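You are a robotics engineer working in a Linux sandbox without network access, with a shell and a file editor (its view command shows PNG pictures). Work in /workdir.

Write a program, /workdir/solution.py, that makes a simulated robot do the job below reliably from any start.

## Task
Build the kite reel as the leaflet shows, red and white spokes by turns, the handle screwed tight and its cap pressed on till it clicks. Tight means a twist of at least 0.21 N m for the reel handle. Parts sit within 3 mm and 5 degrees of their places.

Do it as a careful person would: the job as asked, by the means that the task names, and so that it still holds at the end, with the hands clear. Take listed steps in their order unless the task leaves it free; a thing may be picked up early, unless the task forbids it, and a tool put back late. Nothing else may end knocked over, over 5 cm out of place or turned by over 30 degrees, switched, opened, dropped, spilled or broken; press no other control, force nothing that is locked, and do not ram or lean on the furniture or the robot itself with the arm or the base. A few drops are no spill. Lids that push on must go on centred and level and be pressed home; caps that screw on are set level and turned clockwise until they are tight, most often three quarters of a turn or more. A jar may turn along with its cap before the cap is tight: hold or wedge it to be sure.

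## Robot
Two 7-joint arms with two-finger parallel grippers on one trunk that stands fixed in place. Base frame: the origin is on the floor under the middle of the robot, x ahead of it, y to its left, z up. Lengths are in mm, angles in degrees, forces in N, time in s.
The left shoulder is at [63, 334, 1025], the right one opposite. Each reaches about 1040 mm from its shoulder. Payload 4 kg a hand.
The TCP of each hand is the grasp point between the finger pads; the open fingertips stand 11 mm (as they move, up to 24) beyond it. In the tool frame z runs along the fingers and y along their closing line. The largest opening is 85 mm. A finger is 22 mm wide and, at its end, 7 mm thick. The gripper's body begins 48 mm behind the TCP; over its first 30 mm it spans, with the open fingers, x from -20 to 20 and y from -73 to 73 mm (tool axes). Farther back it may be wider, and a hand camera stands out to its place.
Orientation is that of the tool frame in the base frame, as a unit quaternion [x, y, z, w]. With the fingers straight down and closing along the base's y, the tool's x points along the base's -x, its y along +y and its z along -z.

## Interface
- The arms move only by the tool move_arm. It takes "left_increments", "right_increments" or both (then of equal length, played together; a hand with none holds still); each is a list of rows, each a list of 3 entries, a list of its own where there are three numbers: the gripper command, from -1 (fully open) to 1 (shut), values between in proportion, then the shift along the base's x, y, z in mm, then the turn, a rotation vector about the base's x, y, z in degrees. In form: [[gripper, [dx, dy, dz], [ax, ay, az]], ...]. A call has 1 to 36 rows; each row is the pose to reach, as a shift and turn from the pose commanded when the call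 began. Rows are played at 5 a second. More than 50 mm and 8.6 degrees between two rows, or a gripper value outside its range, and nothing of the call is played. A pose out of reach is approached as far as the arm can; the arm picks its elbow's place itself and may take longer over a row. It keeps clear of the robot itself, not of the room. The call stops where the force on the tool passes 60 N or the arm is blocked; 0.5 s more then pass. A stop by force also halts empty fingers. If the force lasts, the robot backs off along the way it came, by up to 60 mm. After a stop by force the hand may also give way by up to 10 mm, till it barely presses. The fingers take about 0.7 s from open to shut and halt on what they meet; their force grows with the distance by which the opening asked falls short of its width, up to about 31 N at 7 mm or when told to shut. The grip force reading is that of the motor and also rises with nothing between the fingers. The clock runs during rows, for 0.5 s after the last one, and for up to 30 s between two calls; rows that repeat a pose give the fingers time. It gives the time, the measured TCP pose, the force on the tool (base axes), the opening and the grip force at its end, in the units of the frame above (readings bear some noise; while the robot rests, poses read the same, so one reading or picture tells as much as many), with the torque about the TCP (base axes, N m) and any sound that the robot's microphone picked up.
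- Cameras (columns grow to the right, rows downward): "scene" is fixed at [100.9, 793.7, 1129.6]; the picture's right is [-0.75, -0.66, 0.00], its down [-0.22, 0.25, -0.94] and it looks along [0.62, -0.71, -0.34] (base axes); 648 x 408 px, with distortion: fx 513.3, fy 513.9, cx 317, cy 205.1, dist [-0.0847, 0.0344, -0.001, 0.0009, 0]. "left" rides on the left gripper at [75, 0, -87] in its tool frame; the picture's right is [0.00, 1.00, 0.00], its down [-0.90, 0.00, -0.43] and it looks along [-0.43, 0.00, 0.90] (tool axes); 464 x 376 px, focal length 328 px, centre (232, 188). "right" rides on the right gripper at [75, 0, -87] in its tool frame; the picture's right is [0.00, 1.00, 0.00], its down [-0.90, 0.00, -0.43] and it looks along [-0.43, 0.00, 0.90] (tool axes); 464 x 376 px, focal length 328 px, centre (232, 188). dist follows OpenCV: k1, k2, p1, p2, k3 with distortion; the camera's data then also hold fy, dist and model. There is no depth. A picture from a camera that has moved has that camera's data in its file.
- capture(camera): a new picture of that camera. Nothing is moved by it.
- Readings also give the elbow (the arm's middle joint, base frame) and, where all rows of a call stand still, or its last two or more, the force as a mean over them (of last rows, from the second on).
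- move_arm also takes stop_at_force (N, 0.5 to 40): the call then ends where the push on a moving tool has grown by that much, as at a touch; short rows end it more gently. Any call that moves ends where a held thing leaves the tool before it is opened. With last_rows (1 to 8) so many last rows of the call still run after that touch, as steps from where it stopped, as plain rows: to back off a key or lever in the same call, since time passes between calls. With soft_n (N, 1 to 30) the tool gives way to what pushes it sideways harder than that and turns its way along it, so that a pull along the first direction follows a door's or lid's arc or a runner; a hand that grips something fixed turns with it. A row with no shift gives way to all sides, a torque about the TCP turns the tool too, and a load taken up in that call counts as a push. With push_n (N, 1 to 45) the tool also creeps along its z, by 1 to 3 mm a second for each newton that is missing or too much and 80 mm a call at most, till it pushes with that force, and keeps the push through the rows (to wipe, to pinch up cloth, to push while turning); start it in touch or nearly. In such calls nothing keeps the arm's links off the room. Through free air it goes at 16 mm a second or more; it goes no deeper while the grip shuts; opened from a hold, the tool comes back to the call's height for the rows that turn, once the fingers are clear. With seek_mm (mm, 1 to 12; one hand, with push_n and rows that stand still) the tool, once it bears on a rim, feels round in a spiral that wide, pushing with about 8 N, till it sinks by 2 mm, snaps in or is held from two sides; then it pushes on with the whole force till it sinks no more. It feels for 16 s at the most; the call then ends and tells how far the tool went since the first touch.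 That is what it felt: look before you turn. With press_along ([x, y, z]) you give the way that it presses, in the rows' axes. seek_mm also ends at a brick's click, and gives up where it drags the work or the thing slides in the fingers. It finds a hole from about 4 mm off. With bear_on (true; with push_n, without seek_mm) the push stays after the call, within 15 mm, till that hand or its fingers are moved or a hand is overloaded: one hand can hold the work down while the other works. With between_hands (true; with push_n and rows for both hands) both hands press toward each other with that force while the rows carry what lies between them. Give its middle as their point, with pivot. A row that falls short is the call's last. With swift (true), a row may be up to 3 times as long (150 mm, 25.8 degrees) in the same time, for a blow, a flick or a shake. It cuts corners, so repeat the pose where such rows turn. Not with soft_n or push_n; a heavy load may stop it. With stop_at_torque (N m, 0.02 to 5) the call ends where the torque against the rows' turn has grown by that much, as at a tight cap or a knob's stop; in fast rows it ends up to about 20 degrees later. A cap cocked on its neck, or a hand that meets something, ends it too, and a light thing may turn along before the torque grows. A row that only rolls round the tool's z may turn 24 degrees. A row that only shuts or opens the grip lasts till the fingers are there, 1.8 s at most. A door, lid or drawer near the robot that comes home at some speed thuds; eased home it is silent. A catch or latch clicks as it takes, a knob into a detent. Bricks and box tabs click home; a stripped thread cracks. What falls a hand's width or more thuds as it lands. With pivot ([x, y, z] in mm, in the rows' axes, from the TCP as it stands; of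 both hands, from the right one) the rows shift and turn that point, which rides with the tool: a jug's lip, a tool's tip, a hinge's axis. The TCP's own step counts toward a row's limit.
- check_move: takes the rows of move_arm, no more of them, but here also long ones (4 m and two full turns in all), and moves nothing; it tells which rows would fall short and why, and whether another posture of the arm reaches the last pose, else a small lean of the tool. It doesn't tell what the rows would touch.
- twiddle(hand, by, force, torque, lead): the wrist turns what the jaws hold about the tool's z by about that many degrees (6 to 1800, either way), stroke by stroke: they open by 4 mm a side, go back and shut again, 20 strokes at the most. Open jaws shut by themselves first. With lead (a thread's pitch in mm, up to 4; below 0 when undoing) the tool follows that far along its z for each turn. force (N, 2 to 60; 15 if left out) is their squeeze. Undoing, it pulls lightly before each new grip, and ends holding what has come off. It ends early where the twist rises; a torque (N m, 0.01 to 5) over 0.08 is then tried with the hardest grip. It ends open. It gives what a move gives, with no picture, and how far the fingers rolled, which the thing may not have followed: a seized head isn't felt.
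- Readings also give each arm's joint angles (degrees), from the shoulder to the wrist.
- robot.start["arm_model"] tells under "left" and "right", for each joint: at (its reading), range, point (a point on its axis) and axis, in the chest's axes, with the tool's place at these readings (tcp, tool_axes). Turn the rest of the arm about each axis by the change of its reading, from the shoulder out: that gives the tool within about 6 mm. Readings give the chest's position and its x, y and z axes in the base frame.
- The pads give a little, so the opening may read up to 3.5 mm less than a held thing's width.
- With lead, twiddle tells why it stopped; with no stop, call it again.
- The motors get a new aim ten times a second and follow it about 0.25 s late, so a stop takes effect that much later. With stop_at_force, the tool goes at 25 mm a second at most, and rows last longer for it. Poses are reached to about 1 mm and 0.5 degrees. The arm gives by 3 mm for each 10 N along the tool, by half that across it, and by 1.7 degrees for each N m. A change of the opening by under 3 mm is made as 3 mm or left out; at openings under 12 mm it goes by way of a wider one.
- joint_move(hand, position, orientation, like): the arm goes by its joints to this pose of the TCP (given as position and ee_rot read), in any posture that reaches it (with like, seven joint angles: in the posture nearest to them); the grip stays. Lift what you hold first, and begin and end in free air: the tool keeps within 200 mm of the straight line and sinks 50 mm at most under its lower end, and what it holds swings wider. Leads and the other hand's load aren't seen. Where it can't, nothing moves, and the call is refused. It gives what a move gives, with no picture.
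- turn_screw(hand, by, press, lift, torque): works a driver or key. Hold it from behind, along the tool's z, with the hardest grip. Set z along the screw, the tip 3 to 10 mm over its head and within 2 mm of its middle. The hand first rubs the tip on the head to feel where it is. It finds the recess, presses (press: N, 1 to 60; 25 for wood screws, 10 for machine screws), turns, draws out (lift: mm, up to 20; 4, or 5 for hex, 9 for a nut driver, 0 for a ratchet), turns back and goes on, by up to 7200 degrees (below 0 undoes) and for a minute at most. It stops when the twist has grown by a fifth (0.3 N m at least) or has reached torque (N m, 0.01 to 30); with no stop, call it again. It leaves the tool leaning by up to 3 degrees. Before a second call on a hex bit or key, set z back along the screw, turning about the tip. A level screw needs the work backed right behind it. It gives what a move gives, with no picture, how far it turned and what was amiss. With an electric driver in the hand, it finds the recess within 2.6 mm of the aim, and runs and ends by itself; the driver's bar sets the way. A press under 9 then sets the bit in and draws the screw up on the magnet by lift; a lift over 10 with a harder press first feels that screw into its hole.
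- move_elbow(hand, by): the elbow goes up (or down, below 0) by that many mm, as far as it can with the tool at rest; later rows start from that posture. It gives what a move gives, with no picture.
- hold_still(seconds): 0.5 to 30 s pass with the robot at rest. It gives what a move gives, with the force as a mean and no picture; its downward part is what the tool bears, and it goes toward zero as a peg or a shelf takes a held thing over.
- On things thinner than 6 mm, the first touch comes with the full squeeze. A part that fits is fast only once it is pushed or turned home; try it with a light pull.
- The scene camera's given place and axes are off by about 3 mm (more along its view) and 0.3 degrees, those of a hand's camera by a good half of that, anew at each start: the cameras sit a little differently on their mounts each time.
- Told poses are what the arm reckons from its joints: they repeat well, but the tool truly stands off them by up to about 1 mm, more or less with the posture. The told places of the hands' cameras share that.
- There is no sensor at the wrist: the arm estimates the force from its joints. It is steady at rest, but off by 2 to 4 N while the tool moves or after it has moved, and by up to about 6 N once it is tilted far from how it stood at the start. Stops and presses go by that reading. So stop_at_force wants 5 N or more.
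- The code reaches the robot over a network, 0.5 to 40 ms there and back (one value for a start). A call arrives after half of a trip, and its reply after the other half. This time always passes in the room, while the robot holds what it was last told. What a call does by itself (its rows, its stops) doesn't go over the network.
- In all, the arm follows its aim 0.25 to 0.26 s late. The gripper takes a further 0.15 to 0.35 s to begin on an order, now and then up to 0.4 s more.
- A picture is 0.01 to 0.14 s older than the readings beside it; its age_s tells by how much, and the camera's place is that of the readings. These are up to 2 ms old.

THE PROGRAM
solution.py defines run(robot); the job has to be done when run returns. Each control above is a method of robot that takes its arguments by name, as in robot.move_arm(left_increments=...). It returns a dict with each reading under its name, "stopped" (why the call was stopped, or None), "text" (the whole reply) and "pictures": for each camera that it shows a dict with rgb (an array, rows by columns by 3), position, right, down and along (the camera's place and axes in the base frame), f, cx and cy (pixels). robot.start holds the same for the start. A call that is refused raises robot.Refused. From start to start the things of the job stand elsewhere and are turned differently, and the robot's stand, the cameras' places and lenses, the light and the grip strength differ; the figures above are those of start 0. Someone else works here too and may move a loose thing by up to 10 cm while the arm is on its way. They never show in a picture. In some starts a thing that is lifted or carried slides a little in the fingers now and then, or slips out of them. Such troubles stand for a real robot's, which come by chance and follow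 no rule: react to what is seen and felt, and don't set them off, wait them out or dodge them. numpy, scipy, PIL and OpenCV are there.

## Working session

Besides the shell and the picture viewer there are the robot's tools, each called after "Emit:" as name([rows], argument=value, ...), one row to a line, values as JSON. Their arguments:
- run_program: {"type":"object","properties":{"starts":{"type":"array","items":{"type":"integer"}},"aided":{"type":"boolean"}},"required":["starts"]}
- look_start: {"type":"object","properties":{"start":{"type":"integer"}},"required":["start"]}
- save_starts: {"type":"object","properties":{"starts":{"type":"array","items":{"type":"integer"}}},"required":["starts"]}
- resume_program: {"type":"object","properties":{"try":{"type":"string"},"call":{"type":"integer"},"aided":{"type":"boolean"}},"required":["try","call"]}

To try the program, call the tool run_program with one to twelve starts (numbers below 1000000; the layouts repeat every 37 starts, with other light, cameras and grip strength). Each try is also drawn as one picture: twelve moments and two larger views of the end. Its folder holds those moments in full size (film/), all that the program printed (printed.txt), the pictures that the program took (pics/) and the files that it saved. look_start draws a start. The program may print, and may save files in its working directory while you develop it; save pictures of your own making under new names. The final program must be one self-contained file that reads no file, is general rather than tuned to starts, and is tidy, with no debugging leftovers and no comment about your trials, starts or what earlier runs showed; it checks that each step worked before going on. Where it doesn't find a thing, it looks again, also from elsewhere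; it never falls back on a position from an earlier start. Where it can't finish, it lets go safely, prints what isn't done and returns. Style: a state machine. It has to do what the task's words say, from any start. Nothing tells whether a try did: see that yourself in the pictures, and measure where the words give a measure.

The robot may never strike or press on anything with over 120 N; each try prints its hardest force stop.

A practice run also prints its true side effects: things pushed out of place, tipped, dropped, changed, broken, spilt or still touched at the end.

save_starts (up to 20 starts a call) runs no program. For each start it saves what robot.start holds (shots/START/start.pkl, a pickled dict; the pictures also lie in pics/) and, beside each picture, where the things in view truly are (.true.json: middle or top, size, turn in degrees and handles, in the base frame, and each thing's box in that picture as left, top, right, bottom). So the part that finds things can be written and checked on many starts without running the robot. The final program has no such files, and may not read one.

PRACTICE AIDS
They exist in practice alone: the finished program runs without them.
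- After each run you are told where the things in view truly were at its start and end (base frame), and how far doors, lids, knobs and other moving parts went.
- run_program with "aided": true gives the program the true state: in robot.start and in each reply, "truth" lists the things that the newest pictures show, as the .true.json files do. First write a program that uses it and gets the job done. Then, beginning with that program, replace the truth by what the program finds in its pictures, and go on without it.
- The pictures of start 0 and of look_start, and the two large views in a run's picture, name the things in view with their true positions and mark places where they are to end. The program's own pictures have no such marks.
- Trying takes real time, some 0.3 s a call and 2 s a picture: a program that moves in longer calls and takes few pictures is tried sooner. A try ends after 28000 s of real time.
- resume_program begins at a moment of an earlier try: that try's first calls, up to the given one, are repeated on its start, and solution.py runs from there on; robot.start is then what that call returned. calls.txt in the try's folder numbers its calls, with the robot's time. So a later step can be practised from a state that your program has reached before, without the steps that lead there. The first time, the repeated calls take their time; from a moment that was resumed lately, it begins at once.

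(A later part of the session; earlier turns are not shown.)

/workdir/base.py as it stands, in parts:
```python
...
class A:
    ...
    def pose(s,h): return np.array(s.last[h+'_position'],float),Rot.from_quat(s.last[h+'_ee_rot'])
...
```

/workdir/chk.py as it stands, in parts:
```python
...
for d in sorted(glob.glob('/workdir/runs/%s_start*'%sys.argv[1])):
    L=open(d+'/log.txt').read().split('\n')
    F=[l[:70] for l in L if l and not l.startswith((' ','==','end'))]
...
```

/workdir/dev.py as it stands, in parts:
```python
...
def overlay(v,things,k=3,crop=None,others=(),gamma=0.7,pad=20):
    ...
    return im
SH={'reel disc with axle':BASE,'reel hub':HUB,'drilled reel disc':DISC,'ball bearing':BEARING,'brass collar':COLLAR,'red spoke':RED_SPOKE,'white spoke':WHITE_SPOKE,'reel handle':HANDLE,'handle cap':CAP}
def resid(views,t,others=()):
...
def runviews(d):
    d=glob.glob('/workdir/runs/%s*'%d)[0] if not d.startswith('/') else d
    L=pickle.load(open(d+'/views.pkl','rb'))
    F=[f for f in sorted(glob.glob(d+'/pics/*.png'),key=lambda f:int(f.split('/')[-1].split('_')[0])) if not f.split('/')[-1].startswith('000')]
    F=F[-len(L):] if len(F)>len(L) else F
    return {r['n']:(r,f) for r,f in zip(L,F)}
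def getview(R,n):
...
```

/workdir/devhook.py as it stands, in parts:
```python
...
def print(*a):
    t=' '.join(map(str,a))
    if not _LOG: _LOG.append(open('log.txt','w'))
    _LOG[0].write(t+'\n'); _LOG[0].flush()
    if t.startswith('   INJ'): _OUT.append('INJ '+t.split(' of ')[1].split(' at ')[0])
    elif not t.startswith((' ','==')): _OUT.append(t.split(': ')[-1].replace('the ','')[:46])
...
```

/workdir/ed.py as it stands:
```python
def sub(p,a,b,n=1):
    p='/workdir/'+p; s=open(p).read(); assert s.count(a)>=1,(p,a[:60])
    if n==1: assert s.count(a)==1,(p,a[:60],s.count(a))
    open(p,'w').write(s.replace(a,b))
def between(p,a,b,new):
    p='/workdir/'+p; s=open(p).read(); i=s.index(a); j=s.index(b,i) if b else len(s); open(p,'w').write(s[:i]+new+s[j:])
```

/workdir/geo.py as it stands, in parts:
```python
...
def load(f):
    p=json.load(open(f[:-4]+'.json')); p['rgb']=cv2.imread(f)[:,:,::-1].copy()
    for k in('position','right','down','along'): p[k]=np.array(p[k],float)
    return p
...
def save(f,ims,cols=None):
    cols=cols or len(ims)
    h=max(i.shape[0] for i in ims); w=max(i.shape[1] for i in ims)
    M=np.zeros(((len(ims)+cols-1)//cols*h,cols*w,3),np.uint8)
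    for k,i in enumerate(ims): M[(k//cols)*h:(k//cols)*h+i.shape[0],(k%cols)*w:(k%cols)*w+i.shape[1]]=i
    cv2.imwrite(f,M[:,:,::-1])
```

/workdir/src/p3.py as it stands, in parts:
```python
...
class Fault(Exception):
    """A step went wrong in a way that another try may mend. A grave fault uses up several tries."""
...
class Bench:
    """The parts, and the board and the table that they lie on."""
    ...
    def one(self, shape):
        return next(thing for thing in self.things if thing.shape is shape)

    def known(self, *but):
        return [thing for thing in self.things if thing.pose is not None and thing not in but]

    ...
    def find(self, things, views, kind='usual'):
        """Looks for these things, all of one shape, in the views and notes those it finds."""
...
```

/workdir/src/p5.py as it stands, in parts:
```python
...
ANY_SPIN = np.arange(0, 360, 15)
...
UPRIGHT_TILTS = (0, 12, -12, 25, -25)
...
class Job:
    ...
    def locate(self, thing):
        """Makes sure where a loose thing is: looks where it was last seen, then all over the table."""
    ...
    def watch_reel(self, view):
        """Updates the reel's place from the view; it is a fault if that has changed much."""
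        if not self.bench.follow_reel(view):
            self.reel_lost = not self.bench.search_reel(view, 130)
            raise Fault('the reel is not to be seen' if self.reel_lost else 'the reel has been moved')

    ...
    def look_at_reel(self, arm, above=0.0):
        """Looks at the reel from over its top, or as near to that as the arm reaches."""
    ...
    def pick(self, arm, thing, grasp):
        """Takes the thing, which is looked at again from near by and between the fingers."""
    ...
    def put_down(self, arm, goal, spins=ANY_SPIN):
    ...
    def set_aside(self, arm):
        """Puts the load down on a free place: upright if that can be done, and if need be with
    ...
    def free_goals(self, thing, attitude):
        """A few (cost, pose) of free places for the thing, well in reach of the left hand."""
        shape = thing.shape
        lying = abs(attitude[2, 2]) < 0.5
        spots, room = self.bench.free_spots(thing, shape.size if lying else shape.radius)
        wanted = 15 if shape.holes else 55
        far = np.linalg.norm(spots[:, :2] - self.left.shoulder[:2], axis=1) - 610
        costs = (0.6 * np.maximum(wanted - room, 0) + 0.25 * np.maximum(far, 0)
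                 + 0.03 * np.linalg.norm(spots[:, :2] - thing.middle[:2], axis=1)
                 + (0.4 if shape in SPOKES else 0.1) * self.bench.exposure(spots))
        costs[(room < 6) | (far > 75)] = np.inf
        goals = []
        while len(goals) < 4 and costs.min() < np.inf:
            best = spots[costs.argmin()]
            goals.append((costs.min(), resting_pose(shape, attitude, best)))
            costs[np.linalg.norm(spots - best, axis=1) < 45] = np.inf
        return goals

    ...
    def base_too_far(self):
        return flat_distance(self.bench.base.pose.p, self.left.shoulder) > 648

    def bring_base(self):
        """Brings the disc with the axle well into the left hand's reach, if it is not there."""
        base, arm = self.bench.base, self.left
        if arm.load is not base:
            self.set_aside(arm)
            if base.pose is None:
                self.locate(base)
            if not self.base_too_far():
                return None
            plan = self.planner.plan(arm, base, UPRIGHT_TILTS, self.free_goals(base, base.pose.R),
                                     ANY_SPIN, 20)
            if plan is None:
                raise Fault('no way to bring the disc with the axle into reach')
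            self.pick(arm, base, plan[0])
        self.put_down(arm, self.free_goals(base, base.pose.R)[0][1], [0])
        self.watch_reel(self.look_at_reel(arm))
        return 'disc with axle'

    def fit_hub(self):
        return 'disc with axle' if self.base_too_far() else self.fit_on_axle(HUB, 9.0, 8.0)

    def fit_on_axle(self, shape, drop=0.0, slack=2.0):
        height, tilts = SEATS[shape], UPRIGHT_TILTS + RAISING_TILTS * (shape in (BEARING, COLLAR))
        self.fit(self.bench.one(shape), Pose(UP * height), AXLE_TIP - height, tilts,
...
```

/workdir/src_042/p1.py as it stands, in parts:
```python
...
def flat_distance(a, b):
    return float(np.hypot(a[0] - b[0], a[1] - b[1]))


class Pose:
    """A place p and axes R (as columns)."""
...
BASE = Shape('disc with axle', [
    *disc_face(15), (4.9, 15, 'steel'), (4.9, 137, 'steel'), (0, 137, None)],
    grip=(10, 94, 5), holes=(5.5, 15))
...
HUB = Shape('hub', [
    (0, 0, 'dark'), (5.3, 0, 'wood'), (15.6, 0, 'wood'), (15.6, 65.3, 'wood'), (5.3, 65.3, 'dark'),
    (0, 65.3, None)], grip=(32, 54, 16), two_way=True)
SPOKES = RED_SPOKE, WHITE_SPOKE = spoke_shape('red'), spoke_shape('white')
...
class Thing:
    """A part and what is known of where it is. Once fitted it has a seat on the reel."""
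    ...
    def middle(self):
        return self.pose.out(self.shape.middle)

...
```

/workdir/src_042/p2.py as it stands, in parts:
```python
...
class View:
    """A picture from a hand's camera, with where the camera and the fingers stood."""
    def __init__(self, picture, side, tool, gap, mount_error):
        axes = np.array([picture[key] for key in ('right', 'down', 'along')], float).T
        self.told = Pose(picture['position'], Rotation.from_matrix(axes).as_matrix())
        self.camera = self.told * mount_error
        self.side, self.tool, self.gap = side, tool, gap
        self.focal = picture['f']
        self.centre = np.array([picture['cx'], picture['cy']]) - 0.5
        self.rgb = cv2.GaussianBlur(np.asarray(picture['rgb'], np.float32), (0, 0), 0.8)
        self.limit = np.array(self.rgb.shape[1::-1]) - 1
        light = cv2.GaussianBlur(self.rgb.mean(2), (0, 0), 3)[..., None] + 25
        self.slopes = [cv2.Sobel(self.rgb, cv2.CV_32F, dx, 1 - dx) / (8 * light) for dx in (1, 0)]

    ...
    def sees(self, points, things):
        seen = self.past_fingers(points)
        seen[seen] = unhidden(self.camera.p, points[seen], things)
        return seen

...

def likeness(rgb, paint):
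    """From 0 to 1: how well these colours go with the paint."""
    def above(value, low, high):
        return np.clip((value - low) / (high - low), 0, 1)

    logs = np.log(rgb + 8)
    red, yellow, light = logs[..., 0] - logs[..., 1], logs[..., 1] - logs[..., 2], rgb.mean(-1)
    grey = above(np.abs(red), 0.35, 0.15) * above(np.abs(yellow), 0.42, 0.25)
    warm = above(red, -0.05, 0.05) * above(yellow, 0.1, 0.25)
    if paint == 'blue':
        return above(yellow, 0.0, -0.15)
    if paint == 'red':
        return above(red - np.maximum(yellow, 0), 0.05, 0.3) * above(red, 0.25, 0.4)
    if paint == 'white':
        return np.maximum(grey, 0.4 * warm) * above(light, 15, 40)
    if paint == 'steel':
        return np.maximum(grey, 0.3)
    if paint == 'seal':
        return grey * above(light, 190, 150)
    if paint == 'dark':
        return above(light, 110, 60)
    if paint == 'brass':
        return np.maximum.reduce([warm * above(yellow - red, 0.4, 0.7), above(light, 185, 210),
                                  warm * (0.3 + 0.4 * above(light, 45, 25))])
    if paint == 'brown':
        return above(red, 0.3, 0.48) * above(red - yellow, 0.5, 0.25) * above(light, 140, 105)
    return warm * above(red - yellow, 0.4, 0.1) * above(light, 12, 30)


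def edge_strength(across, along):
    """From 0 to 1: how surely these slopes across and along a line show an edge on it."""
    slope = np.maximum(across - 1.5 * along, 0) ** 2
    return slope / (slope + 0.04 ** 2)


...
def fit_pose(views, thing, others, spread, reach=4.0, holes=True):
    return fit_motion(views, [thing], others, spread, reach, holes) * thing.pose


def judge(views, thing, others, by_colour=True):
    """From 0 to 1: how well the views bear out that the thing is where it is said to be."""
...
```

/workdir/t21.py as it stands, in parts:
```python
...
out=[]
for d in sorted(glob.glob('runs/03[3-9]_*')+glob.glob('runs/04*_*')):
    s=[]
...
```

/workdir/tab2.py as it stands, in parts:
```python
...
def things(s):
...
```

View /workdir/v/a.png

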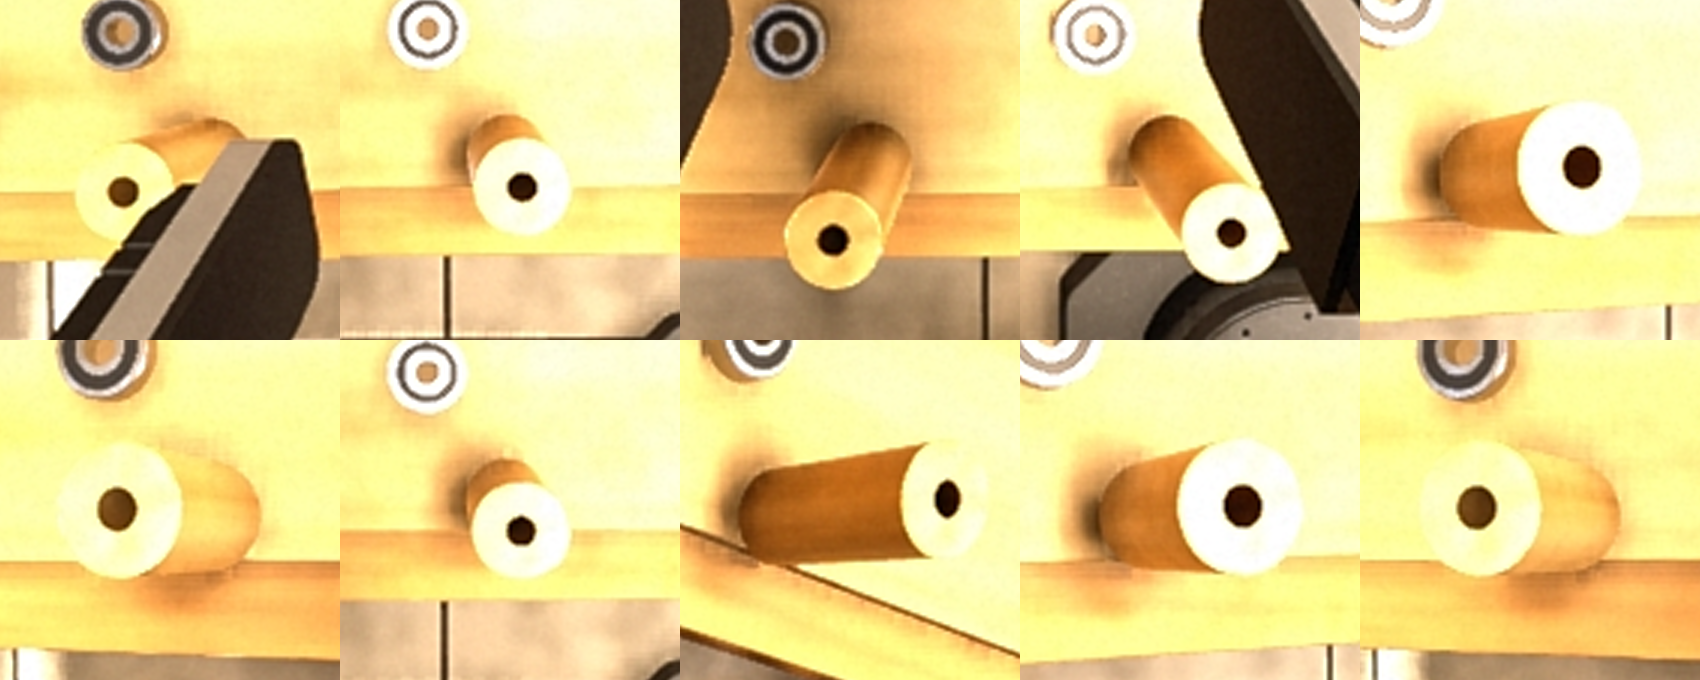

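```bash
cd /workdir && cat > t22.py <<'E'
from dev import *
import os
def gview(R,n,g):
    r,f=R[n]
    p=json.load(open(f[:-4]+'.json')); raw=cv2.imread(f)[:,:,::-1].astype(np.float32)
    p['rgb']=np.clip(raw*g,0,255).astype(np.uint8)
    v=View(p,r['side'],Pose(*r['tool']),r['gap'],Pose(*r['mount'])); v.raw=p['rgb']; return v
if __name__=='__main__':
  if not os.path.exists('expo.pkl'):
    S=[]; rng=np.random.default_rng(0)
    for d in sorted(glob.glob('runs/042_*')+glob.glob('runs/036_*')):
        if '219' in d or '212' in d: continue
        R=runviews(d[5:]); ns=sorted(R)
        meds={s:np.median([np.median(cv2.imread(R[n][1])[:240]) for n in ns[:12] if R[n][0]['side']==s]) for s in ('left','right')}
        for n in rng.choice(ns[12:],26,replace=False):
            v,b=getview(R,n)
            for i,t in enumerate(b.things):
                if t.pose is None or i==v.rec['load']: continue
                if t.shape in SPOKES and rng.random()<0.7: continue
                o=b.known(t)
                if v.sees(t.skin,o).mean()<0.6: continue
                m=Thing(t.shape,t.pose); m.pose=fit_pose([v],m,o,[3,3,.3,.1,.1,1],5)
                j=judge([v],m,o)
                if j>0.42: S.append((d[5:],n,i,m.pose.p,m.pose.R,meds[v.side],t.seat is not None))
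    pickle.dump(S,open('expo.pkl','wb'))
  S=pickle.load(open('expo.pkl','rb')); res={}; cur=None
  for d,n,i,p,Rm,med,seat in S:
    if cur!=d: R=runviews(d); cur=d; last=None
    if last!=n: v,b=getview(R,n); V=[v]+[gview(R,n,x/med) for x in (55,230,270)]; last=n
    t=b.things[i]; m=Thing(t.shape,Pose(p,Rm))
    res.setdefault(t.shape.name+('*' if seat else ''),[]).append([judge([u],m,b.known(t)) for u in V])
  for k,a in sorted(res.items()): a=np.array(a); print('%-16s %3d'%(k,len(a)),'median',np.median(a,0),'10%',np.percentile(a,10,0))
E
python3 - <<'E'
import cv2,glob,numpy as np
for s in ('left','right'):
    F=sorted(glob.glob('/workdir/runs/042_start219/pics/*_%s.png'%s))[1:4]
    print(s,[np.median(cv2.imread(f)[:240].reshape(-1,3),0)[::-1] for f in F])
E
time python3 t22.py
```

```text
left [array([254., 248., 171.]), array([254., 252., 164.]), array([254., 209., 108.])]
right [array([198., 150.,  96.]), array([218., 166., 113.]), array([194., 158., 105.])]
ball bearing     122 median [0.67 0.67 0.64 0.62] 10% [0.51 0.57 0.43 0.39]
ball bearing*     23 median [0.79 0.81 0.74 0.71] 10% [0.62 0.67 0.5  0.47]
brass collar     104 median [0.72 0.66 0.74 0.74] 10% [0.61 0.51 0.6  0.59]
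brass collar*      9 median [0.59 0.5  0.53 0.55] 10% [0.52 0.46 0.44 0.43]
cap               48 median [0.86 0.83 0.83 0.82] 10% [0.75 0.74 0.69 0.64]
cap*              15 median [0.9  0.88 0.92 0.91] 10% [0.87 0.84 0.89 0.89]
disc with axle   101 median [0.86 0.85 0.74 0.56] 10% [0.79 0.77 0.57 0.42]
drilled disc      21 median [0.9  0.87 0.91 0.89] 10% [0.85 0.81 0.86 0.83]
drilled disc*    159 median [0.89 0.85 0.86 0.79] 10% [0.83 0.79 0.66 0.47]
handle            47 median [0.73 0.61 0.7  0.65] 10% [0.61 0.47 0.41 0.35]
handle*           60 median [0.57 0.42 0.6  0.59] 10% [0.45 0.28 0.5  0.48]
hub               26 median [0.83 0.71 0.73 0.68] 10% [0.73 0.57 0.29 0.18]
hub*              97 median [0.87 0.79 0.73 0.6 ] 10% [0.78 0.69 0.44 0.38]
red spoke         27 median [0.79 0.7  0.76 0.74] 10% [0.65 0.42 0.66 0.63]
red spoke*        75 median [0.78 0.74 0.68 0.63] 10% [0.68 0.64 0.24 0.08]
white spoke       53 median [0.63 0.54 0.62 0.57] 10% [0.47 0.24 0.46 0.39]
white spoke*      24 median [0.77 0.76 0.67 0.57] 10% [0.53 0.49 0.41 0.3 ]
real	2m10.603s
user	2m5.442s
sys	0m2.601s
```

```bash
cd /workdir && python3 - <<'E'
from ed import *
import inspect
print(inspect.getsource(sub)); print(inspect.getsource(between))
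import cv2,glob,numpy as np
out=[]
for d in sorted(glob.glob('runs/03[469]_*')+glob.glob('runs/042_*')):
    F=sorted(glob.glob(d+'/pics/*_left.png'))[1::6]
    p=[np.percentile(cv2.imread(f).max(2),90) for f in F]
    if p: out.append((np.min(p),np.median(p),d[5:]))
out.sort(); print(out[:8]); print(out[-3:])
E
```

```text
def sub(p,a,b,n=1):
    p='/workdir/'+p; s=open(p).read(); assert s.count(a)>=1,(p,a[:60])
    if n==1: assert s.count(a)==1,(p,a[:60],s.count(a))
    open(p,'w').write(s.replace(a,b))

def between(p,a,b,new):
    p='/workdir/'+p; s=open(p).read(); i=s.index(a); j=s.index(b,i) if b else len(s); open(p,'w').write(s[:i]+new+s[j:])

[(np.float64(138.0), np.float64(161.5), '042_start234'), (np.float64(148.0), np.float64(173.0), '039_start226'), (np.float64(151.0), np.float64(182.5), '039_start223'), (np.float64(153.0), np.float64(189.5), '039_start228'), (np.float64(154.0), np.float64(188.5), '039_start233'), (np.float64(155.0), np.float64(175.0), '042_start218'), (np.float64(157.0), np.float64(174.0), '042_start214'), (np.float64(158.0), np.float64(193.5), '036_start201')]
[(np.float64(198.0), np.float64(220.0), '039_start222'), (np.float64(204.0), np.float64(213.0), '042_start212'), (np.float64(255.0), np.float64(255.0), '042_start219')]
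```

```bash
cd /workdir && python3 - <<'E'
from ed import *
between('src/p2.py','def likeness(rgb, paint):','def edge_strength','''def likeness(rgb, paint):
    """From 0 to 1: how well these colours go with the paint. A channel that is at its limit
    may stand for a brighter colour than it shows."""
    def above(value, low, high):
        return np.clip((value - low) / (high - low), 0, 1)

    logs = np.log(rgb + 8)
    red, yellow, light = logs[..., 0] - logs[..., 1], logs[..., 1] - logs[..., 2], rgb.mean(-1)
    full_red, full_green, full_blue = np.moveaxis(above(rgb, 240, 250), -1, 0)
    glare = 0.85 * full_red * full_green
    grey = above(np.abs(red), 0.35, 0.15) * above(np.abs(yellow), 0.42, 0.25)
    warm = above(red, -0.05, 0.05) * above(yellow, 0.1, 0.25)
    if paint == 'blue':
        return np.maximum(above(yellow, 0.0, -0.15), 0.6 * full_blue)
    if paint == 'red':
        red = red + 0.2 * full_red * (1 - full_green)
        return above(red - np.maximum(yellow, 0), 0.05, 0.3) * above(red, 0.25, 0.4)
    if paint == 'white':
        return np.maximum(grey, 0.4 * warm) * above(light, 15, 40)
    if paint == 'steel':
        return np.maximum(grey, 0.3)
    if paint == 'seal':
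        return grey * above(light, 190, 150)
    if paint == 'dark':
        return above(light, 110, 60)
    if paint == 'brass':
        return np.maximum.reduce([warm * above(yellow - red, 0.4, 0.7), above(light, 185, 210),
                                  warm * (0.3 + 0.4 * above(light, 45, 25))])
    if paint == 'brown':
        return above(red, 0.3, 0.48) * above(red - yellow, 0.5, 0.25) * above(light, 140, 105)
    return np.maximum(warm * above(red - yellow, 0.4, 0.1) * above(light, 12, 30), glare)


''')
sub('src/p2.py',"""        self.rgb = cv2.GaussianBlur(np.asarray(picture['rgb'], np.float32), (0, 0), 0.8)
""","""        self.rgb = cv2.GaussianBlur(np.asarray(picture['rgb'], np.float32), (0, 0), 0.8)
        self.rgb *= float(np.clip(150 / (np.percentile(self.rgb.max(2), 90) + 1), 1, 3))
""")
E
time python3 t22.py
```

```text
ball bearing     122 median [0.67 0.67 0.64 0.62] 10% [0.51 0.53 0.43 0.39]
ball bearing*     23 median [0.79 0.79 0.74 0.71] 10% [0.62 0.64 0.5  0.47]
brass collar     104 median [0.72 0.71 0.74 0.74] 10% [0.61 0.58 0.6  0.59]
brass collar*      9 median [0.59 0.54 0.53 0.55] 10% [0.52 0.5  0.44 0.43]
cap               48 median [0.86 0.86 0.85 0.83] 10% [0.75 0.74 0.72 0.69]
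cap*              15 median [0.9  0.9  0.92 0.91] 10% [0.87 0.86 0.89 0.89]
disc with axle   101 median [0.86 0.86 0.8  0.65] 10% [0.79 0.79 0.65 0.47]
drilled disc      21 median [0.9  0.89 0.91 0.91] 10% [0.85 0.84 0.86 0.86]
drilled disc*    159 median [0.89 0.88 0.88 0.81] 10% [0.83 0.81 0.77 0.57]
handle            47 median [0.73 0.7  0.71 0.67] 10% [0.61 0.57 0.54 0.48]
handle*           60 median [0.57 0.52 0.6  0.59] 10% [0.45 0.38 0.5  0.49]
hub               26 median [0.83 0.81 0.76 0.74] 10% [0.73 0.73 0.61 0.55]
hub*              97 median [0.87 0.86 0.76 0.68] 10% [0.78 0.77 0.57 0.51]
red spoke         27 median [0.79 0.77 0.79 0.78] 10% [0.65 0.59 0.71 0.7 ]
red spoke*        75 median [0.78 0.76 0.77 0.77] 10% [0.68 0.67 0.63 0.4 ]
white spoke       53 median [0.63 0.63 0.62 0.63] 10% [0.47 0.41 0.49 0.46]
white spoke*      24 median [0.77 0.76 0.73 0.69] 10% [0.53 0.53 0.5  0.45]
real	1m29.695s
user	1m27.114s
sys	0m1.951s
```

```bash
cd /workdir && cat > t23.py <<'E'
from dev import *
R=runviews('042_start219'); ims=[]
_rf=Bench.refine
L=[]
def rf(s,t,p,views,first):
    r=_rf(s,t,p,views,first); L.append((r[0],r[1],first)); return r
Bench.refine=rf
for ns,kinds in (([6,8,10,15,17,19],['usual']),([65,67],['usual','fallen','leaning']),([70],['usual','fallen']),([74,76],['usual','fallen','leaning']),([79],['usual','fallen']),([105,107,109],['usual','fallen','leaning']),([137,139],['usual'])):
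    V=[getview(R,n)[0] for n in ns]; b=getview(R,70)[1]; hub=b.one(HUB)
    for kind in kinds:
        hub.pose=None; L.clear(); b.find([hub],V,kind)
        L.sort(key=lambda x:-x[0])
        print(ns,kind,[(round(s,2),Thing(HUB,p).middle.round().tolist()) for s,p,f in L[:3]])
        for s,p,f in L[:2]:
            t=Thing(HUB,p)
            if s>0.4 and flat_distance(t.middle,[531,332])>10:
                im=overlay(f,[t],k=2,crop=300,gamma=1); cv2.putText(im,'%.2f %s'%(s,kind),(10,30),0,.8,(255,0,0),2); ims.append(im)
save('v/a.png',ims[:15],5)
E
time python3 t23.py
```

```text
[6, 8, 10, 15, 17, 19] usual [(0.56, [533.0, 331.0, 779.0]), (0.33, [650.0, 471.0, 779.0]), (0.15, [715.0, -584.0, 777.0])]
[65, 67] usual [(0.6, [531.0, 332.0, 777.0]), (0.0, [369.0, 292.0, 774.0]), (0.0, [395.0, 358.0, 774.0])]
[65, 67] fallen [(0.55, [629.0, 554.0, 761.0]), (0.0, [457.0, 540.0, 757.0]), (0.0, [457.0, 280.0, 757.0])]
[65, 67] leaning [(0.44, [530.0, 319.0, 780.0]), (0.0, [407.0, 392.0, 767.0]), (0.0, [473.0, 532.0, 767.0])]
[70] usual [(0.3, [592.0, 553.0, 776.0]), (0.14, [610.0, 597.0, 769.0]), (0.1, [599.0, 518.0, 777.0])]
[70] fallen [(0.76, [729.0, 582.0, 753.0]), (0.61, [590.0, 582.0, 754.0]), (0.58, [652.0, 482.0, 762.0])]
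[74, 76] usual [(0.16, [570.0, 681.0, 767.0]), (0.13, [675.0, 411.0, 777.0]), (0.13, [660.0, 530.0, 772.0])]
[74, 76] fallen [(0.52, [582.0, 724.0, 752.0]), (0.49, [689.0, 565.0, 743.0]), (0.36, [737.0, 583.0, 746.0])]
[74, 76] leaning [(0.32, [794.0, 560.0, 766.0]), (0.11, [645.0, 574.0, 772.0]), (0.09, [687.0, 511.0, 760.0])]
[79] usual [(0.31, [552.0, 763.0, 771.0]), (0.25, [612.0, 751.0, 770.0]), (0.23, [579.0, 795.0, 776.0])]
[79] fallen [(0.69, [646.0, 735.0, 744.0]), (0.61, [590.0, 687.0, 755.0]), (0.58, [563.0, 736.0, 759.0])]
[105, 107, 109] usual [(0.53, [531.0, 332.0, 777.0]), (0.33, [648.0, 471.0, 779.0]), (0.17, [650.0, 514.0, 767.0])]
[105, 107, 109] fallen [(0.57, [479.0, 457.0, 761.0]), (0.52, [475.0, 390.0, 749.0]), (0.49, [478.0, 257.0, 758.0])]
[105, 107, 109] leaning [(0.64, [481.0, 186.0, 771.0]), (0.58, [482.0, 527.0, 771.0]), (0.56, [676.0, 565.0, 767.0])]
[137, 139] usual [(0.65, [531.0, 332.0, 777.0]), (0.0, [369.0, 292.0, 774.0]), (0.0, [407.0, 112.0, 774.0])]
real	0m50.062s
user	0m49.832s
sys	0m0.290s
```

View /workdir/v/a.png

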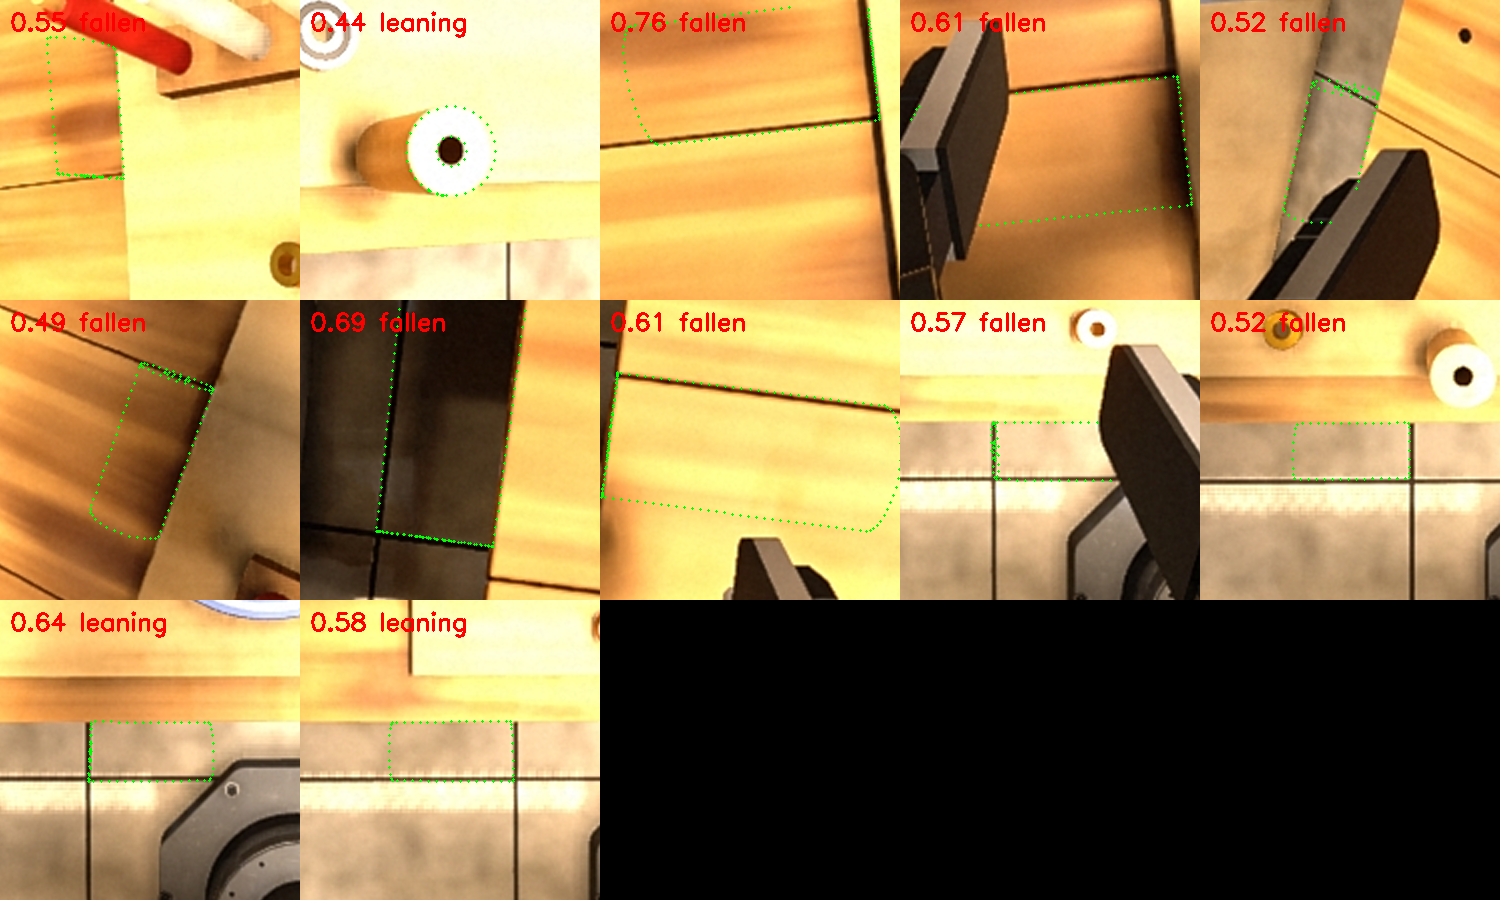

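```bash
cd /workdir && cat > t24.py <<'E'
from dev import *
import os
L=[]
_rf=Bench.refine
def rf(s,t,p,views,first):
    r=_rf(s,t,p,views,first); L.append((r[0],r[1],views)); return r
Bench.refine=rf
out=[]
def collect(run,R,ns,truth):
    V=[]
    for n in ns: v,b=getview(R,n); v.n=n; V.append(v)
    if b.board is None: b=getview(R,sorted(R)[22])[1]
    hub=b.one(HUB)
    for kind in ('fallen','leaning'):
        hub.pose=None; hub.seat=None; L.clear(); b.find([hub],V,kind)
        for s,p,views in L:
            if s>0.38:
                d=np.linalg.norm(Thing(HUB,p).middle-truth)
                if d<6 or d>35: out.append((run,[v.n for v in views],p.p,p.R,s,d<6,kind))
for d in sorted(glob.glob('runs/03[3-9]_*')+glob.glob('runs/04[01]_*')):
    if not os.path.exists(d+'/views.pkl'): continue
    R=runviews(d[5:]); ns=sorted(R); hit=[]
    for n in ns:
        r=R[n][0]
        h=[t for t in r['truth'] if t['name']=='reel hub' and 45<t['tilt']<135 and t['centre'][2]<790]
        if h and r['load']!=11 and r['tool'][0][2]>830: hit.append((n,np.array(h[0]['centre'])))
    if hit: print(d,[n for n,_ in hit][:12],flush=True)
    for k in range(0,min(len(hit),6),2):
        collect(d[5:],R,[n for n,_ in hit[k:k+2]],hit[k][1])
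for run in ('042_start219','042_start213','042_start218','042_start234','036_start200','036_start205','039_start224'):
    R=runviews(run); ns=sorted(R); b=getview(R,ns[22])[1]
    first=next(getview(R,n)[1].one(HUB).middle for n in ns[6:] if R[n][0]['things'][11] is not None) if '219' not in run else np.array([531,332,777])
    for sel in (ns[:3],ns[3:6]): collect(run,R,sel,first+[0,0,20])
R=runviews('042_start219')
for sel in ([65,67],[70],[74,76],[79],[225,227],[236,238]): 
    if all(n in R for n in sel): collect('042_start219',R,sel,np.array([531,332,797]))
pickle.dump(out,open('hubs.pkl','wb')); print(len(out),sum(o[5] for o in out))
E
time python3 t24.py
```

```text
runs/033_start86 [57, 59, 62, 64, 68, 70, 74, 76, 80, 82, 86, 88]
runs/035_start153 [56, 58, 61, 63, 67, 78, 80, 83, 85]
runs/035_start179 [63, 65, 68, 70]
runs/035_start180 [57, 59, 62, 64]
runs/035_start184 [76, 78, 82, 84, 86, 91, 93, 95, 99, 101, 108, 110]
runs/038_start296 [63, 65, 68, 70, 73, 90, 92]
runs/038_start297 [62, 64, 67, 69]
runs/038_start304 [58, 60, 63, 65, 85, 87]
runs/038_start305 [6, 8, 10, 15, 17, 19, 24, 27, 30, 37, 40, 43]
runs/040_start309 [76, 78, 81, 83, 86]
Still running in the background as job /tmp/bash_jobs.1000/4c2d36cfce9a (pid 11875).
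```

```bash
cd /workdir && grep -H -E "reel has been moved|reel is not to be seen|has moved|was not where" runs/03[3-9]_*/log.txt runs/04*/log.txt | grep -v 219 | sed 's/runs\///; s/\/log.txt//' | cut -c1-110; cat /tmp/bash_jobs.1000/4c2d36cfce9a/stdout | tail -3
```

```text
034_start109:cap set on: the cap was not where it had been seen
035_start153:red spoke 1: the red spoke was not where it had been seen
035_start172:red spoke 3: the red spoke was not where it had been seen
035_start172:white spoke 2: the reel is not to be seen
035_start174:white spoke 1: the white spoke was not where it had been seen
035_start174:white spoke 1: the white spoke was not where it had been seen
035_start174:white spoke 1: the white spoke was not where it had been seen
035_start174:white spoke 1: the white spoke was not where it had been seen
035_start174:white spoke 1: the white spoke was not where it had been seen
035_start174:white spoke 1: the white spoke was not where it had been seen
035_start174:white spoke 1: the white spoke was not where it had been seen
035_start174:white spoke 1: the white spoke was not where it had been seen
035_start174:white spoke 1: the white spoke was not where it had been seen
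035_start174:white spoke 1: the white spoke was not where it had been seen
035_start174:white spoke 1: the white spoke was not where it had been seen
035_start175:hub: the reel has been moved
035_start175:white spoke 2: the white spoke was not where it had been seen
035_start175:white spoke 2: the white spoke was not where it had been seen
035_start175:white spoke 2: the white spoke was not where it had been seen
035_start175:white spoke 2: the white spoke was not where it had been seen
035_start175:white spoke 2: the white spoke was not where it had been seen
035_start175:white spoke 2: the white spoke was not where it had been seen
035_start175:white spoke 2: the white spoke was not where it had been seen
035_start175:white spoke 2: the white spoke was not where it had been seen
035_start177:white spoke 2: the white spoke was not where it had been seen
035_start177:white spoke 2: the white spoke was not where it had been seen
035_start184:hub: the hub was not where it had been seen
035_start184:hub: the hub was not where it had been seen
035_start184:hub: the hub was not where it had been seen
035_start184:hub: the hub was not where it had been seen
035_start184:hub: the hub was not where it had been seen
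035_start184:hub: the hub was not where it had been seen
036_start200:ball bearing: the ball bearing was not where it had been seen
036_start202:cap set on: the cap was not where it had been seen
038_start298:white spoke 3: the white spoke was not where it had been seen
038_start301:cap set on: the cap was not where it had been seen
038_start302:brass collar: the brass collar was not where it had been seen
039_start226:drilled disc: the drilled disc was not where it had been seen
039_start232:hub: the reel has been moved
039_start232:white spoke 2: the reel has been moved
039_start232:white spoke 2: the reel has been moved
039_start232:white spoke 2: the reel is not to be seen
039_start232:white spoke 2: the white spoke was not where it had been seen
039_start232:white spoke 2: the white spoke was not where it had been seen
039_start233:hub: the reel has been moved
041_start310:drilled disc: the drilled disc was not where it had been seen
041_start310:red spoke 3: the red spoke was not where it had been seen
041_start323:red spoke 1: the reel has been moved
041_start324:red spoke 2: the red spoke was not where it had been seen
041_start324:white spoke 1: the white spoke was not where it had been seen
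041_start324:handle set on: the handle was not where it had been seen
042_start212:hub: the reel has been moved
042_start217:ball bearing: the ball bearing was not where it had been seen
042_start218:disc with axle: the disc with axle was not where it had been seen
042_start221:white spoke 1: the reel is not to be seen
042_start221:white spoke 1: the reel is not to be seen
042_start221:white spoke 1: the reel has been moved
042_start221:white spoke 1: the white spoke was not where it had been seen
042_start221:white spoke 1: the white spoke was not where it had been seen
042_start221:white spoke 1: the white spoke was not where it had been seen
runs/038_start304 [58, 60, 63, 65, 85, 87]
runs/038_start305 [6, 8, 10, 15, 17, 19, 24, 27, 30, 37, 40, 43]
runs/040_start309 [76, 78, 81, 83, 86]
```

```bash
cd /workdir && cat mock.py | head -80
```

```text
# kinematic dry run of the planning on the true layouts (no pictures)
exec(open('/workdir/dev.py').read())
class Refused(Exception): pass
class Mock:
    Refused=Refused
    def __init__(s,n):
        s.start=pickle.load(open('/workdir/shots/%d/start.pkl'%n,'rb')); s.st=dict(s.start); s.rows=0; s.bad=[]
    def set(s,side,pose,cmd=None):
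        arm=getattr(s.job,side); j,strain=arm.posture(pose)
        if strain==np.inf: s.bad.append((s.job.state,side,pose.p.round().tolist(),j.round().tolist()))
        s.st[side+'_position']=pose.p; s.st[side+'_ee_rot']=Rotation.from_matrix(pose.R).as_quat(); s.st[side+'_joint angles']=j*arm.senses
    def move_arm(s,**k):
        side='left' if 'left_increments' in k else 'right'; arm=getattr(s.job,side); rows=k[side+'_increments']
        assert len(rows)<=36
        prev=[0,[0,0,0],[0,0,0]]
        for r in rows:
            d=np.linalg.norm(np.subtract(r[1],prev[1])); tv=turn_of(turn(r[2])@turn(prev[2]).T); a=np.linalg.norm(tv)
            assert d<=50 and (a<=8.6 or (a<24 and abs(unit(tv)@arm.pose.axis)>.999)),(d,a)
            prev=r; s.set(side,Pose(arm.pose.p+r[1],turn(r[2])@arm.pose.R))
        s.rows+=len(rows)+2.5
        s.st[side+'_finger_gap']=(1-rows[-1][0])/2*85.3 if rows[-1][0]<1 else s.width
        return dict(s.st,text='',stopped=None)
    def check_move(s,**k): return dict(text='ok')
    def joint_move(s,hand,position,orientation,like):
        s.set(hand,Pose(position,Rotation.from_quat(orientation).as_matrix())); return dict(s.st,text='',stopped=None)
def layout(n):
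    T={}
    for f in glob.glob('/workdir/shots/%d/**/*.true.json'%n,recursive=True):
        d=json.load(open(f))
        for t in (d if isinstance(d,list) else d['things']): T[(t['name'],round(t['centre'][1]/24) if 'spoke' in t['name'] else 0)]=t
    return list(T.values())
def make(n,log=True):
    m=Mock(n); j=m.job=Job(m); b=j.bench; T=layout(n)
    for t in T:
        if t['name'] in SH:
            th=next((x for x in b.things if x.shape is SH[t['name']] and x.pose is None),None)
            if th is None: continue
            th.pose=truething(t).pose
    b.place_board()
    for a in (j.left,j.right): a.swing_to(j.parking(a))
    return m,j,b
Arm.look=lambda s:None; Arm.measure_hold=lambda s,v:None; Bench.follow=lambda *a,**k:True; Bench.follow_reel=lambda *a,**k:True
Bench.shows_reel=lambda *a:True; Job.seat_miss=lambda *a:0.; Bench.refine=lambda s,t,p,v,f:(1,p)
_pick=Job.pick
def pick(s,arm,t,*a):
    s.robot.width=t.shape.width; _pick(s,arm,t,*a); s.robot.log.append('%s:%s(%.0f)'%(arm.side[0],t.shape.name.split()[-1] if t.shape is not BASE else 'BASE',angle_between(arm.pose.axis,-UP))+(str(arm.joints[3:].round()) if t.shape is HANDLE and arm.side=='right' else ''))
Job.pick=pick
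_lg=Job.let_go
def lg(s,arm):
    if arm.side=='right': s.robot.log.append('r>'+str(arm.joints[3:].round()))
    _lg(s,arm)
Job.let_go=lg
_hr=Job.hold_reel
def hr(s,t):
    s.robot.log.append('rhold%.0f'%bearing_of(t.axis)+str(s.right.posture(t)[0][3:].round())); _hr(s,t)
Job.hold_reel=hr
if __name__=='__main__':
  for n in map(int,sys.argv[1:]):
    t0=time.time(); m,j,b=make(n); m.log=[]
    miss=[t.shape.name for t in b.things if t.pose is None]
    if miss: print(n,'missing',miss); continue
    def down():
        j.take_handle(-135); j.left.roll(270); b.one(HANDLE).seat=Pose(UP*124); b.set_reel(b.base.pose)
    def tight():
        arm=j.left; m.width=0
        try: j.tighten_handle()
        except Fault: pass
        j.release_reel()
    def press():
        try: m.width=0; j.press_cap()
        except Fault: pass
    j.steps['handle run down']=down; j.steps['handle tight']=tight; j.steps['cap pressed home']=press; j.state='disc with axle'; j.TRIES=2
    j.run()
    print(n,'t=%.0f cpu=%.0f'%(m.rows/5,time.time()-t0),b.base.pose.p.round(),' '.join(x for x in m.log if x[0]=='r' or not x.endswith('(0)') or 'BASE' in x))
    seen=set()
    for x in m.bad:
        if x[:2] not in seen: seen.add(x[:2]); print('    out of reach',x)
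```

```bash
cd /workdir && python3 - <<'E'
from ed import *
sub('src/p5.py',"""        costs[(room < 6) | (far > 75)] = np.inf
""","""        costs[(room < 6) | (far > (30 if shape is BASE else 75))] = np.inf
""")
between('src/p5.py','    def bring_base(self):','    def fit_hub(self):','''    def bring_base(self):
        """Brings the disc with the axle well into the left hand's reach, if it is not there."""
        bench, base, arm = self.bench, self.bench.base, self.left
        if base.pose is None:
            self.set_aside(arm)
            self.locate(base)
        if arm.load is not base:
            if not self.base_too_far():
                bench.kept_free = []
                return None
            bench.kept_free = []
            goals = self.free_goals(base, base.pose.R)
            bench.kept_free = [Thing(BASE, goal) for _, goal in goals[:1]]
            self.set_aside(arm)
            plan = self.planner.plan(arm, base, UPRIGHT_TILTS, goals[:1], ANY_SPIN, 20)
            if plan is None:
                raise Fault('no way to bring the disc with the axle into reach')
            self.pick(arm, base, plan[0])
        self.put_down(arm, self.free_goals(base, base.pose.R)[0][1], [0])
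        self.watch_reel(self.look_at_reel(arm))
        return 'disc with axle'

''')
E
cat /tmp/bash_jobs.1000/4c2d36cfce9a/stdout | tail -3
```

```text
runs/038_start304 [58, 60, 63, 65, 85, 87]
runs/038_start305 [6, 8, 10, 15, 17, 19, 24, 27, 30, 37, 40, 43]
runs/040_start309 [76, 78, 81, 83, 86]
```

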